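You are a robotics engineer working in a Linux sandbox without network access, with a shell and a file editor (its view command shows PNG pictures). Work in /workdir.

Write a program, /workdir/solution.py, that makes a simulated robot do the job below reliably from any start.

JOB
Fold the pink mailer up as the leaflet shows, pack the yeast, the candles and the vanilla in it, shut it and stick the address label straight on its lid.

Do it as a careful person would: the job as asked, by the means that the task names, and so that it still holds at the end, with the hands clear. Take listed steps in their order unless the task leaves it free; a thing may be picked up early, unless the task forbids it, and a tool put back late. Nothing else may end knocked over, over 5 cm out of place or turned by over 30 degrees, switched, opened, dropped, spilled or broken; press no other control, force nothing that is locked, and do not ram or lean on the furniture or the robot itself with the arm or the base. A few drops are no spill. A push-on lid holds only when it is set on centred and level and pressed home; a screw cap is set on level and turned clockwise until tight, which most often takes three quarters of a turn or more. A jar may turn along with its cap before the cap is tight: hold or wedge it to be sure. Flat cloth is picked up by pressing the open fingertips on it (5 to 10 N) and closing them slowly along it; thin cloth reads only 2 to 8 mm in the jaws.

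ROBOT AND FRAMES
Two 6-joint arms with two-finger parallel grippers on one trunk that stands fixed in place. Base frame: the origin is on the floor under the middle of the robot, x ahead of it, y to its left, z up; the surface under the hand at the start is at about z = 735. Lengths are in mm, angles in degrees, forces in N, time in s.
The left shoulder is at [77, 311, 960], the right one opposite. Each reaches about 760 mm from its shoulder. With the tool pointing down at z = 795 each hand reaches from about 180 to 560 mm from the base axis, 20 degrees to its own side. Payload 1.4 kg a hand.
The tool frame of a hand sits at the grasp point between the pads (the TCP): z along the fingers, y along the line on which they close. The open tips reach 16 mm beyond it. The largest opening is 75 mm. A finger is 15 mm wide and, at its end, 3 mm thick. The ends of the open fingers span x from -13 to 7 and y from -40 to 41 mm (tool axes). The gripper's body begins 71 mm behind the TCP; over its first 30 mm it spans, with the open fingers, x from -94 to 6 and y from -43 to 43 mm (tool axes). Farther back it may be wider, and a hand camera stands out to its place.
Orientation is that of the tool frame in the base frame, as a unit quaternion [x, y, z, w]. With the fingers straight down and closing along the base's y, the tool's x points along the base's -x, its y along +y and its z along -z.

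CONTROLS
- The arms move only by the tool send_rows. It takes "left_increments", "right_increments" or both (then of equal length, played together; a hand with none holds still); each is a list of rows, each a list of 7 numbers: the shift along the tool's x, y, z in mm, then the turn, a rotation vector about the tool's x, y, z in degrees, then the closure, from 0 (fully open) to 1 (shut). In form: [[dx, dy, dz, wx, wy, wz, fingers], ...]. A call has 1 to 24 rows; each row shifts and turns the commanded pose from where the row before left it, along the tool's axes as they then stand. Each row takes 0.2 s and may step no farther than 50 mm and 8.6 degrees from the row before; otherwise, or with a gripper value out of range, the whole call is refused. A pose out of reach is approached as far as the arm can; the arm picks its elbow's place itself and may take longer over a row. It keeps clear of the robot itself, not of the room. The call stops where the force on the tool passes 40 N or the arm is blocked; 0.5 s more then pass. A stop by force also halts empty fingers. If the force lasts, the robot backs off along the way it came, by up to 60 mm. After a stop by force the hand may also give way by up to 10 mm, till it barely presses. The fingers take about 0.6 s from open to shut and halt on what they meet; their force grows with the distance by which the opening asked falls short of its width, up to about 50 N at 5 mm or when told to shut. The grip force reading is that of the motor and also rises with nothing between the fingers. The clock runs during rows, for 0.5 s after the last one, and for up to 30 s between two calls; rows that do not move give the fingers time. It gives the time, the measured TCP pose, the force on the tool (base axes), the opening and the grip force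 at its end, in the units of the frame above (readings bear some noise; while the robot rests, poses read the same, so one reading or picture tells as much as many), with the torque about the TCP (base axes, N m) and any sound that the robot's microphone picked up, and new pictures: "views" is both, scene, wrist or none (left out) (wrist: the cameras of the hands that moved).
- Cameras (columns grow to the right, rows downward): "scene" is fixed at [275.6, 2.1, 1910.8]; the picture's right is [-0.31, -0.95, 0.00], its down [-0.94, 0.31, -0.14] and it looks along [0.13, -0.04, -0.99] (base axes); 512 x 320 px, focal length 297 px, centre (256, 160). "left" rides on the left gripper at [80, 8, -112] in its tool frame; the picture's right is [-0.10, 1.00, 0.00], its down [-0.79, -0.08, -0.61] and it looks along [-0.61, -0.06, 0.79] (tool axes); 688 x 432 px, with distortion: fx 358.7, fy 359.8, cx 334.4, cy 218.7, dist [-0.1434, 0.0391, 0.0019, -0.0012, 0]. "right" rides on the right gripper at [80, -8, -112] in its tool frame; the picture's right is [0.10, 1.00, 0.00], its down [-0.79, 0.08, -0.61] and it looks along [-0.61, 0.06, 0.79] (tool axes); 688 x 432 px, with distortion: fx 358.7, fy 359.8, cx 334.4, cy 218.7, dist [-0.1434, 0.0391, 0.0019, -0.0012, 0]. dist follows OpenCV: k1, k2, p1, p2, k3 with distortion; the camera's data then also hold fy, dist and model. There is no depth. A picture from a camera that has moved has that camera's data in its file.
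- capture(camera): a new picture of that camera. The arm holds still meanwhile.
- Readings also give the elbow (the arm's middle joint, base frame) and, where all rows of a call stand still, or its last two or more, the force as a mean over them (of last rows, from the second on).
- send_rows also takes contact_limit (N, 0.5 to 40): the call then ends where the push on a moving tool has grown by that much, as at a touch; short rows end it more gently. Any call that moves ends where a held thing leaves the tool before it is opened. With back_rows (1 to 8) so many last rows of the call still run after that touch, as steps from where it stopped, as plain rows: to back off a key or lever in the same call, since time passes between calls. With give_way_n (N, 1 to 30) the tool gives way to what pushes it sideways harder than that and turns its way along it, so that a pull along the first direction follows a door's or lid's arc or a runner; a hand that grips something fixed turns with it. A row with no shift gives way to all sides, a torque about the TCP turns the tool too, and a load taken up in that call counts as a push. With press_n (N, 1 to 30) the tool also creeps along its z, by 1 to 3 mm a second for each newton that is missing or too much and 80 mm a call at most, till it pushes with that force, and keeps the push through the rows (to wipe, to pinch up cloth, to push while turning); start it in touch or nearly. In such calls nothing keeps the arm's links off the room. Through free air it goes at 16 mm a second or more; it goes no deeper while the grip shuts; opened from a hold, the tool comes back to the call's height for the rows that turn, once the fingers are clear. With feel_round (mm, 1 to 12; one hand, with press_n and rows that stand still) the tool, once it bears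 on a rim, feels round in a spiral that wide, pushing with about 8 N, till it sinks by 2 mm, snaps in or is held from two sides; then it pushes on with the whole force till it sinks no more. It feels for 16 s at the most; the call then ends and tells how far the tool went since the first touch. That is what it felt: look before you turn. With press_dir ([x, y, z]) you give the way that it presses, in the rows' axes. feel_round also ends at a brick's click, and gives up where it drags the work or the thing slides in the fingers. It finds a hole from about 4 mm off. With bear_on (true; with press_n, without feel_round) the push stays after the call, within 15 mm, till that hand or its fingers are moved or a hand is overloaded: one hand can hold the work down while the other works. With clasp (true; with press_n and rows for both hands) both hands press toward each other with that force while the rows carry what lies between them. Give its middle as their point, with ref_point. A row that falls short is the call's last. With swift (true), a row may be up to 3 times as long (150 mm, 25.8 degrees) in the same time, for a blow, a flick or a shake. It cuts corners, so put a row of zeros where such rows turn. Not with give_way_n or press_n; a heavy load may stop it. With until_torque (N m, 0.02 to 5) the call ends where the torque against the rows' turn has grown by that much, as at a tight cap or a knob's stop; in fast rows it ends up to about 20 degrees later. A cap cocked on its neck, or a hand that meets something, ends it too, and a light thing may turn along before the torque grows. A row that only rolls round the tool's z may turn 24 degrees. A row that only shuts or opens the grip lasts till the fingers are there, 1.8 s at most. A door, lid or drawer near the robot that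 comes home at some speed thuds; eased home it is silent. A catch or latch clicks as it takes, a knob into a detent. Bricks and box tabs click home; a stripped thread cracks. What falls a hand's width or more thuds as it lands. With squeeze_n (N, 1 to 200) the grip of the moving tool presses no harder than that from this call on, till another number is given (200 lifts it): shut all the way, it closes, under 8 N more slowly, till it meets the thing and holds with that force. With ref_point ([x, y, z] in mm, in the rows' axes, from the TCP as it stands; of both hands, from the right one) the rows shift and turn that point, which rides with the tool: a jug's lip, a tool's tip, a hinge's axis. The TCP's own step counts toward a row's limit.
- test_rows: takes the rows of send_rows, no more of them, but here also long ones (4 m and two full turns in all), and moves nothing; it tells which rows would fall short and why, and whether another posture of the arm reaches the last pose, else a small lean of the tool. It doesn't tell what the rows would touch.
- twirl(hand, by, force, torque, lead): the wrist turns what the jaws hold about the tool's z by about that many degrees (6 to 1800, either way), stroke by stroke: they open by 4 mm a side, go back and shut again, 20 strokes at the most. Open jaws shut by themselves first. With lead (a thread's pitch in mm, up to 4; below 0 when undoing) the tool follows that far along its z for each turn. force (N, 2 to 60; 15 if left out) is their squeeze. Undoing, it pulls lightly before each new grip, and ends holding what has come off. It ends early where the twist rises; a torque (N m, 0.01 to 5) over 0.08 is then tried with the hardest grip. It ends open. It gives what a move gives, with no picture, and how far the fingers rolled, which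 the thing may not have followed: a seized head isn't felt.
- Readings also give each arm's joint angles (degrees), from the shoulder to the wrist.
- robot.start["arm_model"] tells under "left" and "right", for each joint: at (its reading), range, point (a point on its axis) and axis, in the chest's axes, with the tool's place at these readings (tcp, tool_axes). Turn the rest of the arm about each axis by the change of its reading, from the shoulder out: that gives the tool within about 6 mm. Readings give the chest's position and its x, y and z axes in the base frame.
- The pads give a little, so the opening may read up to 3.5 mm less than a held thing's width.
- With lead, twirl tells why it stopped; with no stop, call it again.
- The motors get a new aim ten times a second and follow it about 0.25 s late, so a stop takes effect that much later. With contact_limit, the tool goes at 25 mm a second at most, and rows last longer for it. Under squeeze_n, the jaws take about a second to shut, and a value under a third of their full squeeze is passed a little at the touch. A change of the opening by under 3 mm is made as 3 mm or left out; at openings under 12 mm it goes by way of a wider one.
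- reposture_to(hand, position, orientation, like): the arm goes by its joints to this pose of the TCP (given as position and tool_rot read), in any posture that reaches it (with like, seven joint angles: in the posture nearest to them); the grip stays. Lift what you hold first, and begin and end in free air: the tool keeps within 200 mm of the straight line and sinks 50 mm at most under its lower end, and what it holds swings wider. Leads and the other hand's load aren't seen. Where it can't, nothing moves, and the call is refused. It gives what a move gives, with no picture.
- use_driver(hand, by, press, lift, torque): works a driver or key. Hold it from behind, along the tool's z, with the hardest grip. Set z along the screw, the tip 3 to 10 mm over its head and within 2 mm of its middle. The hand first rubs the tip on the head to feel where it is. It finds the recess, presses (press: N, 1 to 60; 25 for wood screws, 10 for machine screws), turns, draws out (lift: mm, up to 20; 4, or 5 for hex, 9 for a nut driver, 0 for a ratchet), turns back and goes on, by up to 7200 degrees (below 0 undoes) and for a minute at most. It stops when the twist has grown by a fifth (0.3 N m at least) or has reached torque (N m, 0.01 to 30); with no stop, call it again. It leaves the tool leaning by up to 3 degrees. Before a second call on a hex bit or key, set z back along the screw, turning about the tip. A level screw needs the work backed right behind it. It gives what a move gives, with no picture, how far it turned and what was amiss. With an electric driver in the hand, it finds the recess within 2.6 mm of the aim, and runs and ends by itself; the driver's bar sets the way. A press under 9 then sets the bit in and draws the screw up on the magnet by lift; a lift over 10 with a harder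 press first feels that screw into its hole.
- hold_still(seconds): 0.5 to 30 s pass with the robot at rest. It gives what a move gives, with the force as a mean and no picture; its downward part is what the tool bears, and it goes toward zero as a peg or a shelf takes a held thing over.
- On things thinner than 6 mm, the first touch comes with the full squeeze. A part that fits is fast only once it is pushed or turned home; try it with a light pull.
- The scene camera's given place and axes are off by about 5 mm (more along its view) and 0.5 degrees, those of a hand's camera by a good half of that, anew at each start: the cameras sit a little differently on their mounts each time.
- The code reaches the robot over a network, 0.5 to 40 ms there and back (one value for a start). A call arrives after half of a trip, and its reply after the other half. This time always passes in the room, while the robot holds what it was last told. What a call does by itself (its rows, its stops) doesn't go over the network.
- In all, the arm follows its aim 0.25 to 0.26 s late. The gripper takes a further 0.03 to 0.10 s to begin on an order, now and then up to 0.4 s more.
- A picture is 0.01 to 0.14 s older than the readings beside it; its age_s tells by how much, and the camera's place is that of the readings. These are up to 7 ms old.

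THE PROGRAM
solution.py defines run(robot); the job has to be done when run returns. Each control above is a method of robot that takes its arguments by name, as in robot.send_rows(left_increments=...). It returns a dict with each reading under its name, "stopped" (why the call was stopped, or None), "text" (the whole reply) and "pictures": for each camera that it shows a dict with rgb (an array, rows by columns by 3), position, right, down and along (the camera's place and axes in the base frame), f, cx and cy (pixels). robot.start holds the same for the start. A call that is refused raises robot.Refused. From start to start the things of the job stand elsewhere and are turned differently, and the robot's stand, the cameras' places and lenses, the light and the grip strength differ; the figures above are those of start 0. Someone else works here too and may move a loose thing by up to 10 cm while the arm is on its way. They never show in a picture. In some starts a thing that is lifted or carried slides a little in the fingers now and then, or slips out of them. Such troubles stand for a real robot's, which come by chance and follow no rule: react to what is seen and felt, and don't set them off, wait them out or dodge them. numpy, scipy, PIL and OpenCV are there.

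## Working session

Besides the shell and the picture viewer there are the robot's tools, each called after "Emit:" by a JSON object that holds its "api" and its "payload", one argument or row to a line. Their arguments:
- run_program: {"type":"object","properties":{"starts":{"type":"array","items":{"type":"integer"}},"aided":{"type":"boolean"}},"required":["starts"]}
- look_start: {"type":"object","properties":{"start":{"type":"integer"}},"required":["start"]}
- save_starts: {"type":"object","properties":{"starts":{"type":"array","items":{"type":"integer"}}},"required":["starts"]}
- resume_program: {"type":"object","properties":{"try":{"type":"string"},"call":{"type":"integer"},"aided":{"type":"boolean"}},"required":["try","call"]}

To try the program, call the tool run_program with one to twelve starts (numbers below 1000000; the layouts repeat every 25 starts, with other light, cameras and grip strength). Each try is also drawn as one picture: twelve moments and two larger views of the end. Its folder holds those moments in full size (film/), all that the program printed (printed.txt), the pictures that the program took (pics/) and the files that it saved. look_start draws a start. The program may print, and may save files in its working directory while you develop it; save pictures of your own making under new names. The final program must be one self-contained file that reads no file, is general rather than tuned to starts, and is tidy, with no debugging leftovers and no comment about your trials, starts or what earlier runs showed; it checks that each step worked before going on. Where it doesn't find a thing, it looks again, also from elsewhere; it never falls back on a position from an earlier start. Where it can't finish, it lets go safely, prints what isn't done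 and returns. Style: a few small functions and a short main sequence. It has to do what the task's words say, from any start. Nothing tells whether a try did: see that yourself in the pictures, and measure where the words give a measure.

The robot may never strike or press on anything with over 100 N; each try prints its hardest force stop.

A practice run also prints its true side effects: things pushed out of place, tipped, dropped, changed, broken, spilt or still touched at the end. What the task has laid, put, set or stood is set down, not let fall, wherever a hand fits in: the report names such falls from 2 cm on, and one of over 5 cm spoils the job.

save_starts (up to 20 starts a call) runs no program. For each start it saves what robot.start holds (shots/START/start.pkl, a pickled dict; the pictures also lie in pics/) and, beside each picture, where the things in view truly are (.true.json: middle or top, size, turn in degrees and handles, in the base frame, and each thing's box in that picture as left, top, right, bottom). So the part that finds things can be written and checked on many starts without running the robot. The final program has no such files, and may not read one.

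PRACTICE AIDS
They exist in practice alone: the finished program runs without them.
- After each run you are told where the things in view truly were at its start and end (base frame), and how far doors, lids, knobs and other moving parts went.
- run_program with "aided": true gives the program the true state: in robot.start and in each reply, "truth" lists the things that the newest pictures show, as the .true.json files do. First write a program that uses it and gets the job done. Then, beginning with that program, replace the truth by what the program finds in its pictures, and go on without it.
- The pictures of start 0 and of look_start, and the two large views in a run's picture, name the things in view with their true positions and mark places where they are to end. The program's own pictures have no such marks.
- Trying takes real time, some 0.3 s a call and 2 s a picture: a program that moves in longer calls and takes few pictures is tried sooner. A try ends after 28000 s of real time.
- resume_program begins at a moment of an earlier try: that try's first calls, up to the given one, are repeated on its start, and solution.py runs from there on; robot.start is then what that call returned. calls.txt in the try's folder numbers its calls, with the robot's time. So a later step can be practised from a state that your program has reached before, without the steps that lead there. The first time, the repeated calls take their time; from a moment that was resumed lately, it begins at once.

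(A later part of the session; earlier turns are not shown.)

```bash
cd /workdir && wc -l src/*.py dev/*.py
```

```text
  300 src/a_core.py
   41 src/b_blank.py
  213 src/d_fold.py
   40 dev/ba.py
   31 dev/ba2.py
   55 dev/calfit.py
   24 dev/calmodel.py
   53 dev/devtools.py
   25 dev/dry.py
   15 dev/dv.py
   20 dev/e1.py
   37 dev/e10.py
   10 dev/e11.py
   10 dev/e12.py
   21 dev/e13.py
   18 dev/e14.py
    9 dev/e15.py
   30 dev/e2.py
   15 dev/e3.py
   14 dev/e4.py
   17 dev/e5.py
   39 dev/e6.py
   16 dev/e7.py
   18 dev/e8.py
    9 dev/e9.py
   80 dev/geo.py
   39 dev/kin.py
   42 dev/lib0.py
 1241 total
```

```bash
cd /workdir && cat src/a_core.py
```

```text
import math
import re
from collections import namedtuple

import cv2
import numpy as np
from scipy.ndimage import map_coordinates
from scipy.spatial.transform import Rotation

TABLE = 735.0
CARD = 3.0
X, Y, Z = np.eye(3)
JOINTS = [0, 1, 3, 4, 5, 6]
TIP = np.array([2.0, 0.0, 16.0])  # between the fingertips, from the TCP

# Where the fingertips are, the tool's axes, and the force that the tips exert.
Pose = namedtuple("Pose", "p R f", defaults=[np.zeros(3)])


class Failed(Exception):
    """A step that could not be done."""


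def vec(*v):
    return np.array(v, float)


def norm(v):
    return float(np.linalg.norm(v))


def unit(v):
    return np.asarray(v, float) / norm(v)


def rot(v):
    return cv2.Rodrigues(np.asarray(v, float))[0]


def rotvec(R):
    return Rotation.from_matrix(R).as_rotvec()


def turn(axis, degrees):
    return rot(unit(axis) * math.radians(degrees))


def frame(z, x):
    """Tool axes with the fingers along z and the camera's side toward x."""
    z = unit(z)
    x = unit(np.asarray(x, float) - z * np.dot(z, x))
    return np.stack([x, np.cross(z, x), z], 1)


DOWN = frame(-Z, -X)


def between(a, b, step, swing, least=1):
    """Poses from a (left out) to b, at most step mm and swing degrees apart."""
    w = rotvec(b.R @ a.R.T)
    n = math.ceil(max(least, norm(b.p - a.p) / step, math.degrees(norm(w)) / swing, norm(b.f - a.f) / 2.5))
    return [Pose(a.p + (b.p - a.p) * s, rot(w * s) @ a.R, a.f + (b.f - a.f) * s) for s in np.arange(1, n + 1) / n]


class Arm:
    """One arm: its kinematics, its calibration and what it was last told."""

    SAG = vec(0, 0.08, 0.0, 0.7, 0.7, 1.5)  # unread give, degrees per N m of weight
    GIVE = np.degrees(1e-3 / vec(80, 80, 80, 10, 10, 10))  # the motors' give, degrees per N mm
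    HOME = vec(20, 20, 100, 40, 80, 0)
    BAND = vec(0.26, 0.82, 0.55, 0.58, 0.52, 0.42)  # by how much friction holds each joint back

    def __init__(self, name, start):
        model, chest = start["arm_model"][name], vec(*start["chest position"])
        self.name, self.side = name, 1 if name == "left" else -1
        self.q0 = vec(*model["at"])[JOINTS]
        self.limits = np.array(model["range"])[JOINTS]
        self.points = np.array(model["point"])[JOINTS] + chest
        self.axes = [unit(model["axis"][j]) for j in JOINTS]
        self.tool = Rotation.from_matrix(np.array(model["tool_axes"]).T).as_matrix()
        self.tip = vec(*model["tcp"]) + chest + self.tool @ TIP
        self.cal = np.zeros(15)  # joint offsets, base shift, camera shift, camera turn
        self.grip = 0.0
        self.point = np.zeros(3)  # the point of the hand that poses refer to, from TIP
        self.read(start)
        self.rebase()
        picture = start["pictures"][name]
        p, R, _ = self.reading
        axes = np.stack([picture[k] for k in ("right", "down", "along")], 1)
        self.mount = R.T @ (picture["position"] - p), R.T @ axes

    def read(self, reply):
        key = self.name + "_"
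        self.q = vec(*reply[key + "joint angles"])[JOINTS]
        R = Rotation.from_quat(reply[key + "tool_rot"]).as_matrix()
        self.reading = Pose(vec(*reply[key + "position"]) + R @ TIP, R)
        self.force = vec(*reply[key + "wrist_force"])
        self.width = reply[key + "gripper_width"]

    def use(self, point=(0, 0, 0)):
        """Let poses and pushes refer to this point of the hand."""
        self.point = vec(*point)

    def rebase(self):
        """After a stop the command restarts from where the hand is."""
        self.sent, self.q_aim, self.push = self.tcp(self.q), self.q, np.zeros(3)
        self.bias, self.lag = np.zeros(6), np.zeros(6)

    def sync(self):
        """Take the present place as the aim; right only where the hand bears just its planned push."""
        self.bias += self.q_aim - self.q
        self.q_aim = self.q

    def chain(self, q):
        R, t, points, axes = np.eye(3), np.zeros(3), [], []
        for axis, point, angle in zip(self.axes, self.points, np.radians(q - self.q0)):
            points.append(R @ point + t)
            axes.append(R @ axis)
            R = R @ rot(axis * angle)
            t = points[-1] - R @ point
        return R @ self.tip + t, R @ self.tool, np.array(points), np.array(axes)

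    def sag(self, q, push=np.zeros(3)):
        """How far the links give, unread, under their weight and the tips' push."""
        p, R, points, axes = self.chain(q)
        centres = np.vstack([(points[1:4] + points[2:5]) / 2, points[5], p + R @ vec(-37, 0, -111)])
        moments = np.cumsum((centres * vec(1.2, 0.9, 0.4, 0.35, 0.7)[:, None])[::-1], 0)[::-1]
        levers = moments - points[1:] * vec(3.55, 2.35, 1.45, 1.05, 0.7)[:, None]
        weight = 9.81 * vec(0, *(axes[1:, 1] * levers[:, 0] - axes[1:, 0] * levers[:, 1]))
        return self.SAG * 1e-3 * (weight - np.cross(axes, p + R @ self.point - points) @ push)

    def true_pose(self, q, cal=None, sag=None):
        cal = self.cal if cal is None else cal
        p, R = self.chain(q + cal[:6] + (self.sag(q, self.push) if sag is None else sag))[:2]
        return Pose(p + cal[6:9], R)

    @property
    def pose(self):
        p, R, _ = self.true_pose(self.q)
        return Pose(p + R @ self.point + self.reading.p - self.chain(self.q)[0], R)

    @property
    def aim(self):
        p, R, _ = self.true_pose(self.q_aim)
        return Pose(p + R @ self.point, R, self.push)

    def solve(self, pose, q):
        """Joint readings that truly put the tool at pose, and by how much they miss it."""
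        for i in range(40):
            if i < 3 or i % 4 == 0:
                offset = self.cal[:6] + self.sag(q, pose.f)
            p, R, points, axes = self.chain(q + offset)
            miss = np.r_[pose.p - pose.R @ self.point - self.cal[6:9] - p, 200 * rotvec(pose.R @ R.T)]
            if norm(miss) < 0.1:
                break
            J = np.hstack([np.cross(axes, p - points), 200 * axes]).T
            step = np.degrees(np.linalg.solve(J.T @ J + 10 * np.eye(6), J.T @ miss))
            q = np.clip(q + step * min(1, 25 / abs(step).max()), self.limits[:, 0] + 3, self.limits[:, 1] - 3)
        return q, norm(miss)

    def command(self, pose):
        """What to tell the arm so that it truly reaches pose, with friction and the push made up for."""
        q, miss = self.solve(pose, self.q_aim)
        if miss > 3:
            raise Failed(f"the {self.name} hand does not reach {pose.p.round()}")
        self.lag = np.clip(self.lag + (q - self.q_aim) / 0.08, -1, 1)
        self.q_aim, self.push = q, pose.f
        p, R, points, axes = self.chain(q)
        give = self.GIVE * (np.cross(axes, p + R @ self.point - points) @ pose.f)
        q = q + self.bias + self.BAND * self.lag + give
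        return self.tcp(np.clip(q, self.limits[:, 0] + 0.5, self.limits[:, 1] - 0.5))

    def tcp(self, q):
        p, R = self.chain(q)[:2]
        return Pose(p - R @ TIP, R)

    def row(self, target):
        """The row that takes the command on to target."""
        (p, R, _), self.sent = self.sent, target
        return [*map(float, R.T @ (target.p - p)), *map(float, np.degrees(rotvec(R.T @ target.R))), self.grip]


class Bot:
    """Both arms, moved in true base coordinates."""

    def __init__(self, robot):
        self.robot, self.last, self.clicks = robot, robot.start, 0
        self.left, self.right = self.arms = Arm("left", robot.start), Arm("right", robot.start)

    def note(self, reply):
        self.last = reply
        self.clicks += sum(line.count("click") for line in reply["text"].split("\n") if line.startswith("heard"))
        for arm in self.arms:
            arm.read(reply)

    def play(self, paths, **options):
        """Play lists of poses, one for each arm and all of one length. A grip that merely shifts does not end it."""
        steps = list(zip(*([arm.command(pose) for pose in poses] for arm, poses in paths.items())))
        for _ in range(len(steps) + 5):
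            rows, index = {arm.name + "_increments": [] for arm in paths}, []
            for i, targets in enumerate(steps):
                n = max(len(between(arm.sent, target, 49, 8.5)) for arm, target in zip(paths, targets))
                if len(index) + n > 24:
                    break
                index += [i] * n
                for arm, target in zip(paths, targets):
                    rows[arm.name + "_increments"] += map(arm.row, between(arm.sent, target, 49, 8.5, n))
            self.note(self.robot.send_rows(**rows, **options))
            stop, done = self.last["stopped"], index[-1] + 1
            if stop or "out of reach" in self.last["text"]:
                for arm in paths:
                    arm.sent = arm.tcp(arm.q)
                if "held thing left" not in (stop or ""):
                    break
                done = index[int(re.search(r"row (\d+)", stop)[1]) - 1]
            steps = steps[done:]
            if not steps:
                return
        for arm in paths:
            arm.rebase()
        raise Failed(stop or "a pose was out of reach")

    def path(self, arm, poses, step):
        out, at = [], arm.aim
        for pose in poses:
            out += between(at, pose, step, min(6.0, step))
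            at = pose
        return out

    def go(self, arm, *poses, step=35, grip=None, **options):
        if grip is not None:
            arm.grip = grip
        return self.play({arm: self.path(arm, poses, step)}, **options)

    def travel(self, arm, pose, grip=None):
        """Take a raised hand to pose by turning its joints evenly, never dipping on the way."""
        q, miss = arm.solve(pose, arm.HOME * vec(arm.side, 1, 1, 1, 1, 1))
        if miss > 3:
            raise Failed(f"the {arm.name} hand does not reach {pose.p.round()}")
        start, poses = arm.aim, []
        n = math.ceil(max(0.1, abs(q - arm.q_aim).max() / 6, norm(pose.p - start.p) / 38))
        for s in np.arange(1, n + 1) / n:
            p, R, _ = arm.true_pose(arm.q_aim + (q - arm.q_aim) * s)
            p = p + R @ arm.point
            poses.append(Pose(vec(p[0], p[1], max(p[2], start.p[2] + (pose.p[2] - start.p[2]) * s)), R))
        if grip is not None:
            arm.grip = grip
        return self.play({arm: poses})

    def land(self, arm, pose, back=12 * Z):
        """Bring a free hand exactly to pose, coming from pose + back."""
        for _ in range(3):
            self.go(arm, Pose(pose.p + back, pose.R), pose)
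            miss = norm(arm.pose.p - pose.p)
            if (arm.pose.p - pose.p) @ unit(back) > 7:
                raise Failed(f"the {arm.name} hand came down on something")
            arm.sync()
            if miss < 1.5:
                break

    def follow(self, arm, *poses, step=8):
        """Go through poses one by one, making up for the load met on the way."""
        for pose in poses:
            self.go(arm, pose, step=step)
            arm.sync()

    def jaws(self, arm, opening, rows=3, **options):
        arm.grip = 1 - opening / 75
        self.note(self.robot.send_rows(**{arm.name + "_increments": [[0.0] * 6 + [arm.grip]] * rows}, **options))
        if self.last["stopped"]:
            arm.sent = arm.tcp(arm.q)
            self.go(arm, arm.aim)

    def wait(self, seconds):
        self.note(self.robot.hold_still(seconds=seconds))


def hand(camera, ahead=0, outward=0):
    """Tool axes: fingers down with the camera at that bearing, then the wrist leant so many degrees toward x and y."""
    return rot(np.radians([-outward, ahead, 0])) @ frame(-Z, turn(Z, camera) @ X)


class Place:
    """A frame on the table; with side -1 its y is mirrored, so that one recipe serves both sides."""

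    def __init__(self, x, y, heading, side=1):
        self.origin, self.heading, self.side = vec(x, y, TABLE), heading, side
        self.axes = turn(Z, heading) * vec(1, side, 1)

    def toward(self, arm):
        return Place(*self.origin[:2], self.heading, arm.side)

    def world(self, p):
        return self.origin + np.asarray(p, float) @ self.axes.T

    def local(self, p):
        return (p - self.origin) @ self.axes

    def __call__(self, p, R, f=(0, 0, 0)):
        return Pose(self.world(p), self.axes @ R * vec(1, self.side, 1), self.axes @ f)
```

```bash
cd /workdir && cat src/b_blank.py src/d_fold.py dev/devtools.py dev/e14.py dev/e15.py
```

```text
def mirrored(points):
    return points + [(x, -y) for x, y in points[::-1]]


def panel_table():
    """For each panel of the flat blank: its parent, a point of its crease, the way out from there and its outline."""
    panels = {
        "base": (None, (0, 0), (1, 0), mirrored([(-61.5, 98), (61.5, 98)])),
        "front": ("base", (-61.5, 0), (-1, 0), mirrored([(-130.5, 95), (-61.5, 95)])),
        "back": ("base", (61.5, 0), (1, 0), mirrored([(61.5, 95), (130.5, 95)])),
        "lid": ("back", (130.5, 0), (1, 0), mirrored([(130.5, 87.5), (248, 87.5)])),
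        "flap": ("lid", (248, 0), (1, 0), mirrored([(248, 82.3), (290, 82.3), (304, 76.5), (310.5, 62)])),
    }
    ear = [(65, 95), (65, 152.5), (112, 152.5), (126, 127), (128, 95)]
    wing = [(130.5, 87.5), (138, 108.5), (147, 120), (156, 129), (183, 146.5), (221, 146.5), (241.5, 87.5)]
    for side in (1, -1):
        for name, parent, outline in (
            ("front ear", "front", [(-x, y) for x, y in ear[::-1]]),
            ("back ear", "back", ear),
            ("wing", "lid", wing),
            ("outer", "base", [(-63, 98), (-63, 167), (63, 167), (63, 98)]),
            ("top", ("outer", side), [(-58.5, 167), (-58.5, 174), (58.5, 174), (58.5, 167)]),
            ("inner", ("top", side), [(-58.5, 174), (-55.5, 241), (55.5, 241), (58.5, 174)]),
        ):
            panels[name, side] = parent, (0, side * outline[0][1]), (0, side), [(x, side * y) for x, y in outline][::side]
    return panels


PANELS = panel_table()


def lift(folds, name):
    """The turn and shift that take a panel from where it lay flat to where these fold angles put it."""
    parent, hinge, out, _ = PANELS[name]
    if parent is None:
        return np.eye(3), np.zeros(3)
    R, t = lift(folds, parent)
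    hinge, fold = vec(*hinge, CARD / 2), turn((out[1], -out[0], 0), folds.get(name, 0))
    return R @ fold, R @ (hinge - fold @ hinge) + t


def rise(bot, arm, height=170):
    """Take the load off a hand and lift it straight up."""
    p, R, _ = arm.aim
    arm.bias *= 0
    bot.go(arm, Pose(p + 6 * Z, R), Pose(vec(p[0], p[1], max(p[2] + 10, TABLE + height)), R))


def park(bot, arm):
    rise(bot, arm)
    arm.use()
    bot.travel(arm, Pose(vec(330, arm.side * 340, TABLE + 200), DOWN))


def hold(bot, arm, box, spot, R, force=20, height=130):
    """Press the mailer to the table with closed fingers."""
    arm.use()
    side, at = box.toward(arm), vec(*spot, CARD)
    bot.travel(arm, side(at + height * Z, R), grip=1)
    bot.go(arm, side(at + 15 * Z, R))
    bot.go(arm, side(at, R), side(at, R, -force * Z), step=5)


def crease(bot, arm, box, hinge, out, length, R, angle, squeeze):
    """Break a flat panel's crease: one finger presses by the hinge, the other grips the free edge, and the hand rolls."""
    side, out = box.toward(arm), vec(*out, 0)
    axis, press = np.cross(out, Z), -23 * Z
    inner = -arm.side * np.sign(R[:, 1] @ out)
    opening = min(75, length + 6)
    pivot, level = vec(*hinge, CARD) + out * (length - opening), turn(axis, -2.5) @ R
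    arm.use(Y * inner * (opening / 2 + 3))
    bot.travel(arm, side(pivot + 100 * Z, level), grip=1 - opening / 75)
    bot.land(arm, side(pivot + 8 * Z, level))
    bot.go(arm, side(pivot, level), side(pivot, level, press), step=4)
    bot.jaws(arm, length - 9, rows=5, squeeze_n=10)
    show(bot, arm, side, 'pinched')
    arm.use(Y * inner * (arm.width / 2 + 4.5))
    pivot[:2] = side.local(arm.aim.p)[:2]
    bot.go(arm, side(pivot, turn(axis, 2) @ R, press), step=3)
    rolled = turn(axis, angle) @ R
    bot.go(arm, side(pivot, rolled, press), step=4, squeeze_n=squeeze)
    bot.wait(2)
    show(bot, arm, side, 'rolled')
    held = arm.width > length - 8
    rolled = turn(axis, 0.7 * (angle - 14)) @ R
    bot.go(arm, side(pivot, rolled, press), side(pivot + 3 * Z, rolled), step=5)
    bot.go(arm, side(pivot + 3 * Z - 25 * rolled[:, 2], rolled), step=8, grip=1 - min(75, length + 5) / 75, squeeze_n=200)
    bot.go(arm, side(pivot + 110 * Z, R))
    arm.use()
    return held


# How a fingertip pushes each panel round. A row gives, for one angle of the fold: the tip's place on the flat
# blank and its distance behind the panel, the hand's bearing and leans, the push, and the jaws' opening.
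STROKES = {
    "back": [(10, 262, 60, 26, 180, -33, 46, 0.3, 0), (45, 258, 60, 24, 180, -30, 48, 1.2, 0),
             (70, 272, 60, 16, 180, -20, 48, 1.3, 0), (90, 270, 60, 7, 180, -12, 50, 1.3, 0), (140, 270, 60, 4, 180, 0, 50, 1.4, 0)],
    "front": [(12, -128, 60, 12, 90, -20, 25, 0, 0), (22, -126, 60, 15, 90, -20, 25, 0.5, 0), (45, -119, 60, 12, 90, -20, 25, 3.5, 0),
              (70, -111, 60, 7, 90, -21, 25, 4, 0), (90, -110, 60, 3.5, 90, -22, 25, 4.5, 0), (132, -110, 60, 3, 90, -14, 25, 5, 0), (150, -112, 60, 3, 90, -8, 22, 11, 0)],
    "back ear": [(-15, 90, 140, 8, 195, -10, 48, 0, 0), (20, 90, 139, 4, 200, -10, 48, 2, 0),
                 (90, 90, 137, 4, 220, -25, 42, 2, 0), (150, 90, 139, 2, 240, -38, 28, 2, 0), (160, 90, 140, 2, 244, -38, 25, 2, 0)],
    "side": [(14, -10, 237, 12, 180, -20, 25, 0, 0), (22, -10, 234, 16, 180, -20, 25, 0.3, 0), (52, -10, 226, 10, 180, -21, 22, 1.2, 0),
             (82, -10, 224, 4, 180, -22, 15, 1.3, 0), (97, -10, 224, 4, 180, -29, 10, 1.3, 72), (128, -10, 224, 4, 180, -29, 14, 2, 72),
             (154, -10, 224, 3, 180, -29, 22, 3, 72), (167, -10, 224, 2, 180, -29, 24, 3, 62), (180, -10, 223, 1, 180, -29, 22, 3.5, 59),
             (213, -10, 222, 0, 180, -29, 10, 5, 50), (240, -10, 224, 0, 180, -29, 2, 4, 38), (255, -10, 224, 0, 180, -29, -2, 2, 27),
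             (270, -10, 224, 0, 180, -29, -2, 0, 14)],
}


def stroke_pose(side, name, folds, angle):
    """The hand's pose and opening at one angle of a stroke."""
    keys = np.array(STROKES[name])
    u, v, behind, bearing, ahead, outward, push, opening = (np.interp(angle, keys[:, 0], k) for k in keys.T[1:])
    if name == "back":
        R, t = lift({"back": angle, "lid": min(8, angle / 6)}, "flap")
    elif name == "side":
        outer = np.interp(angle, (22, 52, 128), (0, 17, 90))
        top = np.interp(angle, (22, 52, 213, 270), (0, 9, 13, 70))
        R, t = lift({("outer", 1): outer, ("top", 1): top, ("inner", 1): angle - outer - top}, ("inner", 1))
    else:
        panel = name if name in PANELS else (name, 1)
        R, t = lift({**folds, panel: angle}, panel)
    tool = hand(bearing, ahead, outward)
    tip = R @ vec(u, v, -behind) + t + tool[:, 1] * np.sign(tool[1, 1]) * opening / 2
    tip[2] = max(tip[2], 8)
    pull = np.interp(angle, (110, 140, 215, 250), (0, 2, 2, 0)) if name == "side" else 0
    return side(tip, tool, push * R[:, 2] - pull * Y), opening


def stroke(bot, arm, box, name, folds, start, top, away):
    """Come in from `away` and push a panel round from start to top degrees."""
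    side = box.toward(arm)
    arm.use()
    p, R, _ = stroke_pose(side, name, folds, start)[0]
    near = p + side.axes @ away
    bot.travel(arm, Pose(vec(*near[:2], max(near[2] + 10, TABLE + 130)), R), grip=1)
    bot.go(arm, Pose(near + 25 * Z, R))
    bot.go(arm, Pose(near, R), Pose(p, R), step=9)
    arm.sync()
    for angle in [*np.linspace(start, top, round((top - start) / 13) + 1)[1:], top, top]:
        pose, opening = stroke_pose(side, name, folds, angle)
        for _ in range(3):
            bot.go(arm, pose, step=12, grip=1 - opening / 75, squeeze_n=10)
            lag = (pose.p - arm.pose.p) @ pose.f / max(0.1, norm(pose.f))
            arm.sync()
            show(bot, arm, side, '%s %d' % (name, angle), pose)
            if lag < 4:
                break
        else:
            return False
    return True


def relax(bot, arm, box, name, folds, top, away):
    """Let a panel spring back gently and leave it."""
    side = box.toward(arm)
    angles = np.linspace(top, 0.7 * (top - 20) - 15, 7)[1:]
    poses = [stroke_pose(side, name, folds, angle)[0] for angle in angles]
    arm.bias *= 0
    bot.go(arm, *[Pose(p, R, f * share) for (p, R, f), share in zip(poses, (0.8, 0.6, 0.4, 0.2, 0, 0))], step=12)
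    bot.go(arm, Pose(poses[-1].p + side.axes @ away, poses[-1].R))
    show(bot, arm, side, name + ' left')


def turn_ear(bot, arm, box):
    """Take a front ear by its top edge and turn it in well past square."""
    side = box.toward(arm)

    def at(angle, above=0):
        R, t = lift({"front": 87, ("front ear", 1): angle}, ("front ear", 1))
        tool = lift({"front": 87, ("front ear", 1): max(angle, 30)}, ("front ear", 1))[0] @ turn(Z, 10) @ frame(X, -Y)
        return side(R @ vec(-114, 126, CARD / 2) + t + above * Z, tool)

    arm.use()
    bot.travel(arm, at(0, 90), grip=0.2)
    bot.land(arm, at(0), 35 * Z)
    bot.go(arm, at(30), at(30), at(30), step=6, grip=1, squeeze_n=20)
    show(bot, arm, side, 'gripped')
    bot.go(arm, *map(at, range(45, 157, 10)))
    bot.wait(4)
    show(bot, arm, side, 'turned')
    bot.go(arm, *map(at, (135, 115, 95)))
    bot.jaws(arm, 22, squeeze_n=200)
    bot.go(arm, at(95, 40), at(95, 100))
    show(bot, arm, side, 'ear left')


def anchor(bot, arm, box, back):
    """Pull the back wall upright by one of its ears, and hold the mailer down by it."""
    side = box.toward(arm)

    def at(wall, ear, above=0, press=0):
        R, t = lift({"back": wall, ("back ear", 1): ear}, ("back ear", 1))
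        tool = hand(180, 48 - wall, 0)
        return side(R @ vec(98, 136, CARD / 2) + t - above * tool[:, 2], tool, -press * Z)

    arm.use()
    bot.travel(arm, at(back, 78, 110), grip=0.35)
    bot.land(arm, at(back, 78), 35 * Z)
    bot.jaws(arm, 0, squeeze_n=40)
    show(bot, arm, side, 'gripped')
    bot.go(arm, at(90, 88, press=4), at(91, 88, press=14), step=4)
    show(bot, arm, side, 'anchored')
def seat(bot, arm, box):
    """Push the rolled-in wall flat with one finger and press on its top with the palm till the tabs click."""
    side, clicks = box.toward(arm), bot.clicks

    def at(height, out=0, press=0):
        return side((-42, 95.3, height), hand(180, -45, 0), (0, out, -press))

    bot.jaws(arm, 18, squeeze_n=200)
    arm.use((47, 0, -47))
    bot.go(arm, at(30, 3), step=5)
    tab(bot, arm, 'leant')
    bot.jaws(arm, 10.8)
    for out in (7, 8, 6, 9, 7):
        bot.go(arm, at(17, out - 1, 4), at(17, out, 12), at(17, out, 30), step=3)
        bot.wait(2)
        tab(bot, arm, 'pressed')
        bot.go(arm, at(17, 1, 30), step=3)
        bot.wait(1.5)
        tab(bot, arm, 'eased')
        if bot.clicks >= clicks + 2:
            break
    else:
        raise Failed("the side wall's tabs did not click")
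    bot.go(arm, at(17, 0, 12), step=3)
    tab(bot, arm, 'seated')


def fold_side(bot, arm, box):
    """Raise a side wall, roll it in over the ears and lock it."""
    if not stroke(bot, arm, box, "side", {}, 14, 240, 25 * Y):
        raise Failed("the side wall did not roll in")
    bot.go(arm, *[stroke_pose(box.toward(arm), "side", {}, 262)[0]] * 5, step=4, grip=1, squeeze_n=25)
    bot.jaws(arm, 0, squeeze_n=45)
    bot.wait(2)
    tab(bot, arm, 'pinched')
    seat(bot, arm, box)


def let_go(bot, arm, opening=30, back=70):
    """Unload a hand, open it and draw it back along its fingers, then up."""
    p, R, _ = arm.aim
    arm.bias *= 0
    bot.go(arm, Pose(arm.pose.p, R))
    bot.jaws(arm, opening, squeeze_n=200)
    bot.go(arm, Pose(arm.aim.p - back * R[:, 2], R), step=15)
    arm.use()
    rise(bot, arm)




np.set_printoptions(precision=1, suppress=True, linewidth=200)
import pickle
CAL={17:([0.64, -1.38, 0.35, 2.76, 1.33, 1.82, 13.4, 0.74, -2.9, -1.93, -1.04, 6.13, -0.33, 0.16, -0.17],[0.01, -0.99, 0.49, -0.9, 1.29, 0.34, -1.77, 3.43, 1.72, -2.59, -0.48, 4.91, 0.05, 0.04, -0.02])}
SHORT={'pink mailer '+k:v for k,v in {'left inner wall':'Li','left wall top':'Lt','left outer wall':'Lo','right inner wall':'Ri','right wall top':'Rt','right outer wall':'Ro','front wall':'F','back wall':'B','left front ear':'eLF','right front ear':'eRF','left back ear':'eLB','right back ear':'eRB','lid':'lid','left lid wing':'wL','right lid wing':'wR','lid flap':'flap'}.items()}
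def tr(reply):
    o=[]
    for t in reply.get('truth') or []:
        if 'now' in t and abs(t['now'])>1.9: o.append('%s=%.0f'%(SHORT.get(t['name'],t['name']),t['now']))
        elif t['name']=='pink mailer': o.insert(0,'M%d,%d,%d y%.0f t%s'%(*t['centre'],t['yaw']+90,t['tilt']))
    return ' '.join(o[:1]+sorted(o[1:]))
_print=print
def print(*a):
    with open('log.txt','a') as f: _print(*a,file=f)
def show(b,arm,F,tag='',aim=None):
    snd=[l for l in b.last['text'].split('\n') if 'sound' in l or 'click' in l]
    i=lambda v:','.join('%.0f'%x for x in v)
    print('#%d'%b.calls,tag,arm.name[0],'tip',i(F.local(arm.pose.p)),'err',i(F.local(arm.pose.p)-F.local((aim or arm.aim).p)),'F',i(F.axes.T@arm.force),'w',arm.width,tr(b.last),*snd)
BOT=[]
KEEP=('q_aim','push','bias','lag','grip','point','cal')
def mail(b):
    t=[t for t in b.last['truth'] if t['name']=='pink mailer'][0]; return Place(*t['centre'][:2],t['yaw']+90)
def devbot(robot,start,resume=None):
    class Shim: pass
    s=Shim(); s.start=pickle.load(open('/workdir/shots/%d/start.pkl'%start,'rb'))
    b=Bot(s); b.left.cal,b.right.cal=map(np.array,CAL[start]); b.note({**robot.start,'text':''})
    states={}; b.calls=0
    if resume:
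        states=pickle.load(open('/workdir/runs/%s/state.pkl'%resume,'rb')); t=robot.start['time_s']
        k=min(states,key=lambda k:abs(k-t)); print('resume',t,k); b.calls=states[k][2]
        for a,d in zip(b.arms,states[k]): a.__dict__.update({k:np.copy(v)[()] for k,v in d.items()}); a.grip=float(a.grip); a.sent=a.tcp(d['q_sent']) if 'q_sent' in d else Pose(d['sp'],d['sR'])
        states={j:v for j,v in states.items() if j<=k}
    class Count:
        def __getattr__(s,n):
            b.calls+=1; return getattr(robot,n)
    b.robot=Count(); note=b.note
    def rec(r):
        note(r)
        for l in r['text'].split('\n'):
            if l and not l.startswith(('left','right','time_s','chest','truth','stops so')): print('   TEXT',l[:200])
        states[r['time_s']]=[{'sp':a.sent.p,'sR':a.sent.R,**{k:np.copy(getattr(a,k))[()] for k in KEEP}} for a in b.arms]+[b.calls,r.get('truth')]; pickle.dump(states,open('state.pkl','wb'))
    b.note=rec; BOT.append(b)
    return b
def ang(b,n):
    v=[t['now'] for t in b.last['truth'] if SHORT.get(t['name'])==n]
    return v[0] if v else None
def tab(b,arm,tag):
    a,t,i=[ang(b,arm.name[0].upper()+k) for k in'oti']
    if None in(a,t,i): return print(tag,'?',a,t,i)
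    r=np.radians(np.cumsum([a,t,i])); y=98.5+np.cos(r)@[69,7,68.5]; z=np.sin(r)@[69,7,68.5]
    m=[t for t in b.last['truth'] if t['name']=='pink mailer'][0]
    print('#%d'%b.calls,tag,'w',arm.width,'g',b.last.get(arm.name+'_grasp_force'),'F',arm.force,'at',mail(b).toward(arm).local(arm.pose.p),a,t,i,'tab %.2f %.2f'%(y,z),m['centre'],m['tilt'])
def run(robot):
    b=devbot(robot,17,resume='038_start17'); L,R=b.arms
    M=mail(b)
    stroke(b,R,M,'back',{},32,136,vec(0,40,0)); b.wait(5); relax(b,R,M,'back',{},136,vec(0,60,20))
    F={'back':69}
    for a,h in((L,R),(R,L)):
        rise(b,L,200); rise(b,R,200); b.travel(a,Pose(vec(400,a.side*260,930),DOWN))
        hold(b,h,mail(b),(0,22),hand(90,0,30),height=170); M=mail(b)
        stroke(b,a,M,'back ear',F,-15,157,vec(5,45,35)); b.wait(4); relax(b,a,M,'back ear',F,157,vec(0,30,40)); rise(b,a)
    anchor(b,R,mail(b),66); rise(b,L)
    turn_ear(b,L,mail(b))
    M=mail(b)
    if not stroke(b,L,M,'side',{},14,240,vec(0,25,0)): return
    P=stroke_pose(M,'side',{},262)[0]; b.go(L,P,P,P,P,P,step=4,grip=1,squeeze_n=25); show(b,L,M,'pinch')
    b.jaws(L,0,squeeze_n=45); show(b,L,M,'pinch')
    b.wait(2); show(b,L,M,'pinch')
    L.bias*=0
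    b.jaws(L,40,squeeze_n=200); show(b,L,M,'open'); b.wait(2); show(b,L,M,'open')
def run(robot):
    b=devbot(robot,17,resume='055_start17'); L,R=b.arms
    M=mail(b)
    b.go(L,M((-42,95.3,17),hand(180,-45,0),(0,0,-12))); b.jaws(L,0,squeeze_n=30); tab(b,L,'held')
    let_go(b,R); show(b,R,M,'off')
    turn_ear(b,R,mail(b))
    fold_side(b,R,mail(b))
    let_go(b,R); let_go(b,L); show(b,R,M,'off')
    b.travel(L,Pose(M.world([-20,60,200]),hand(180,0,0))); robot.capture(camera='left')
```

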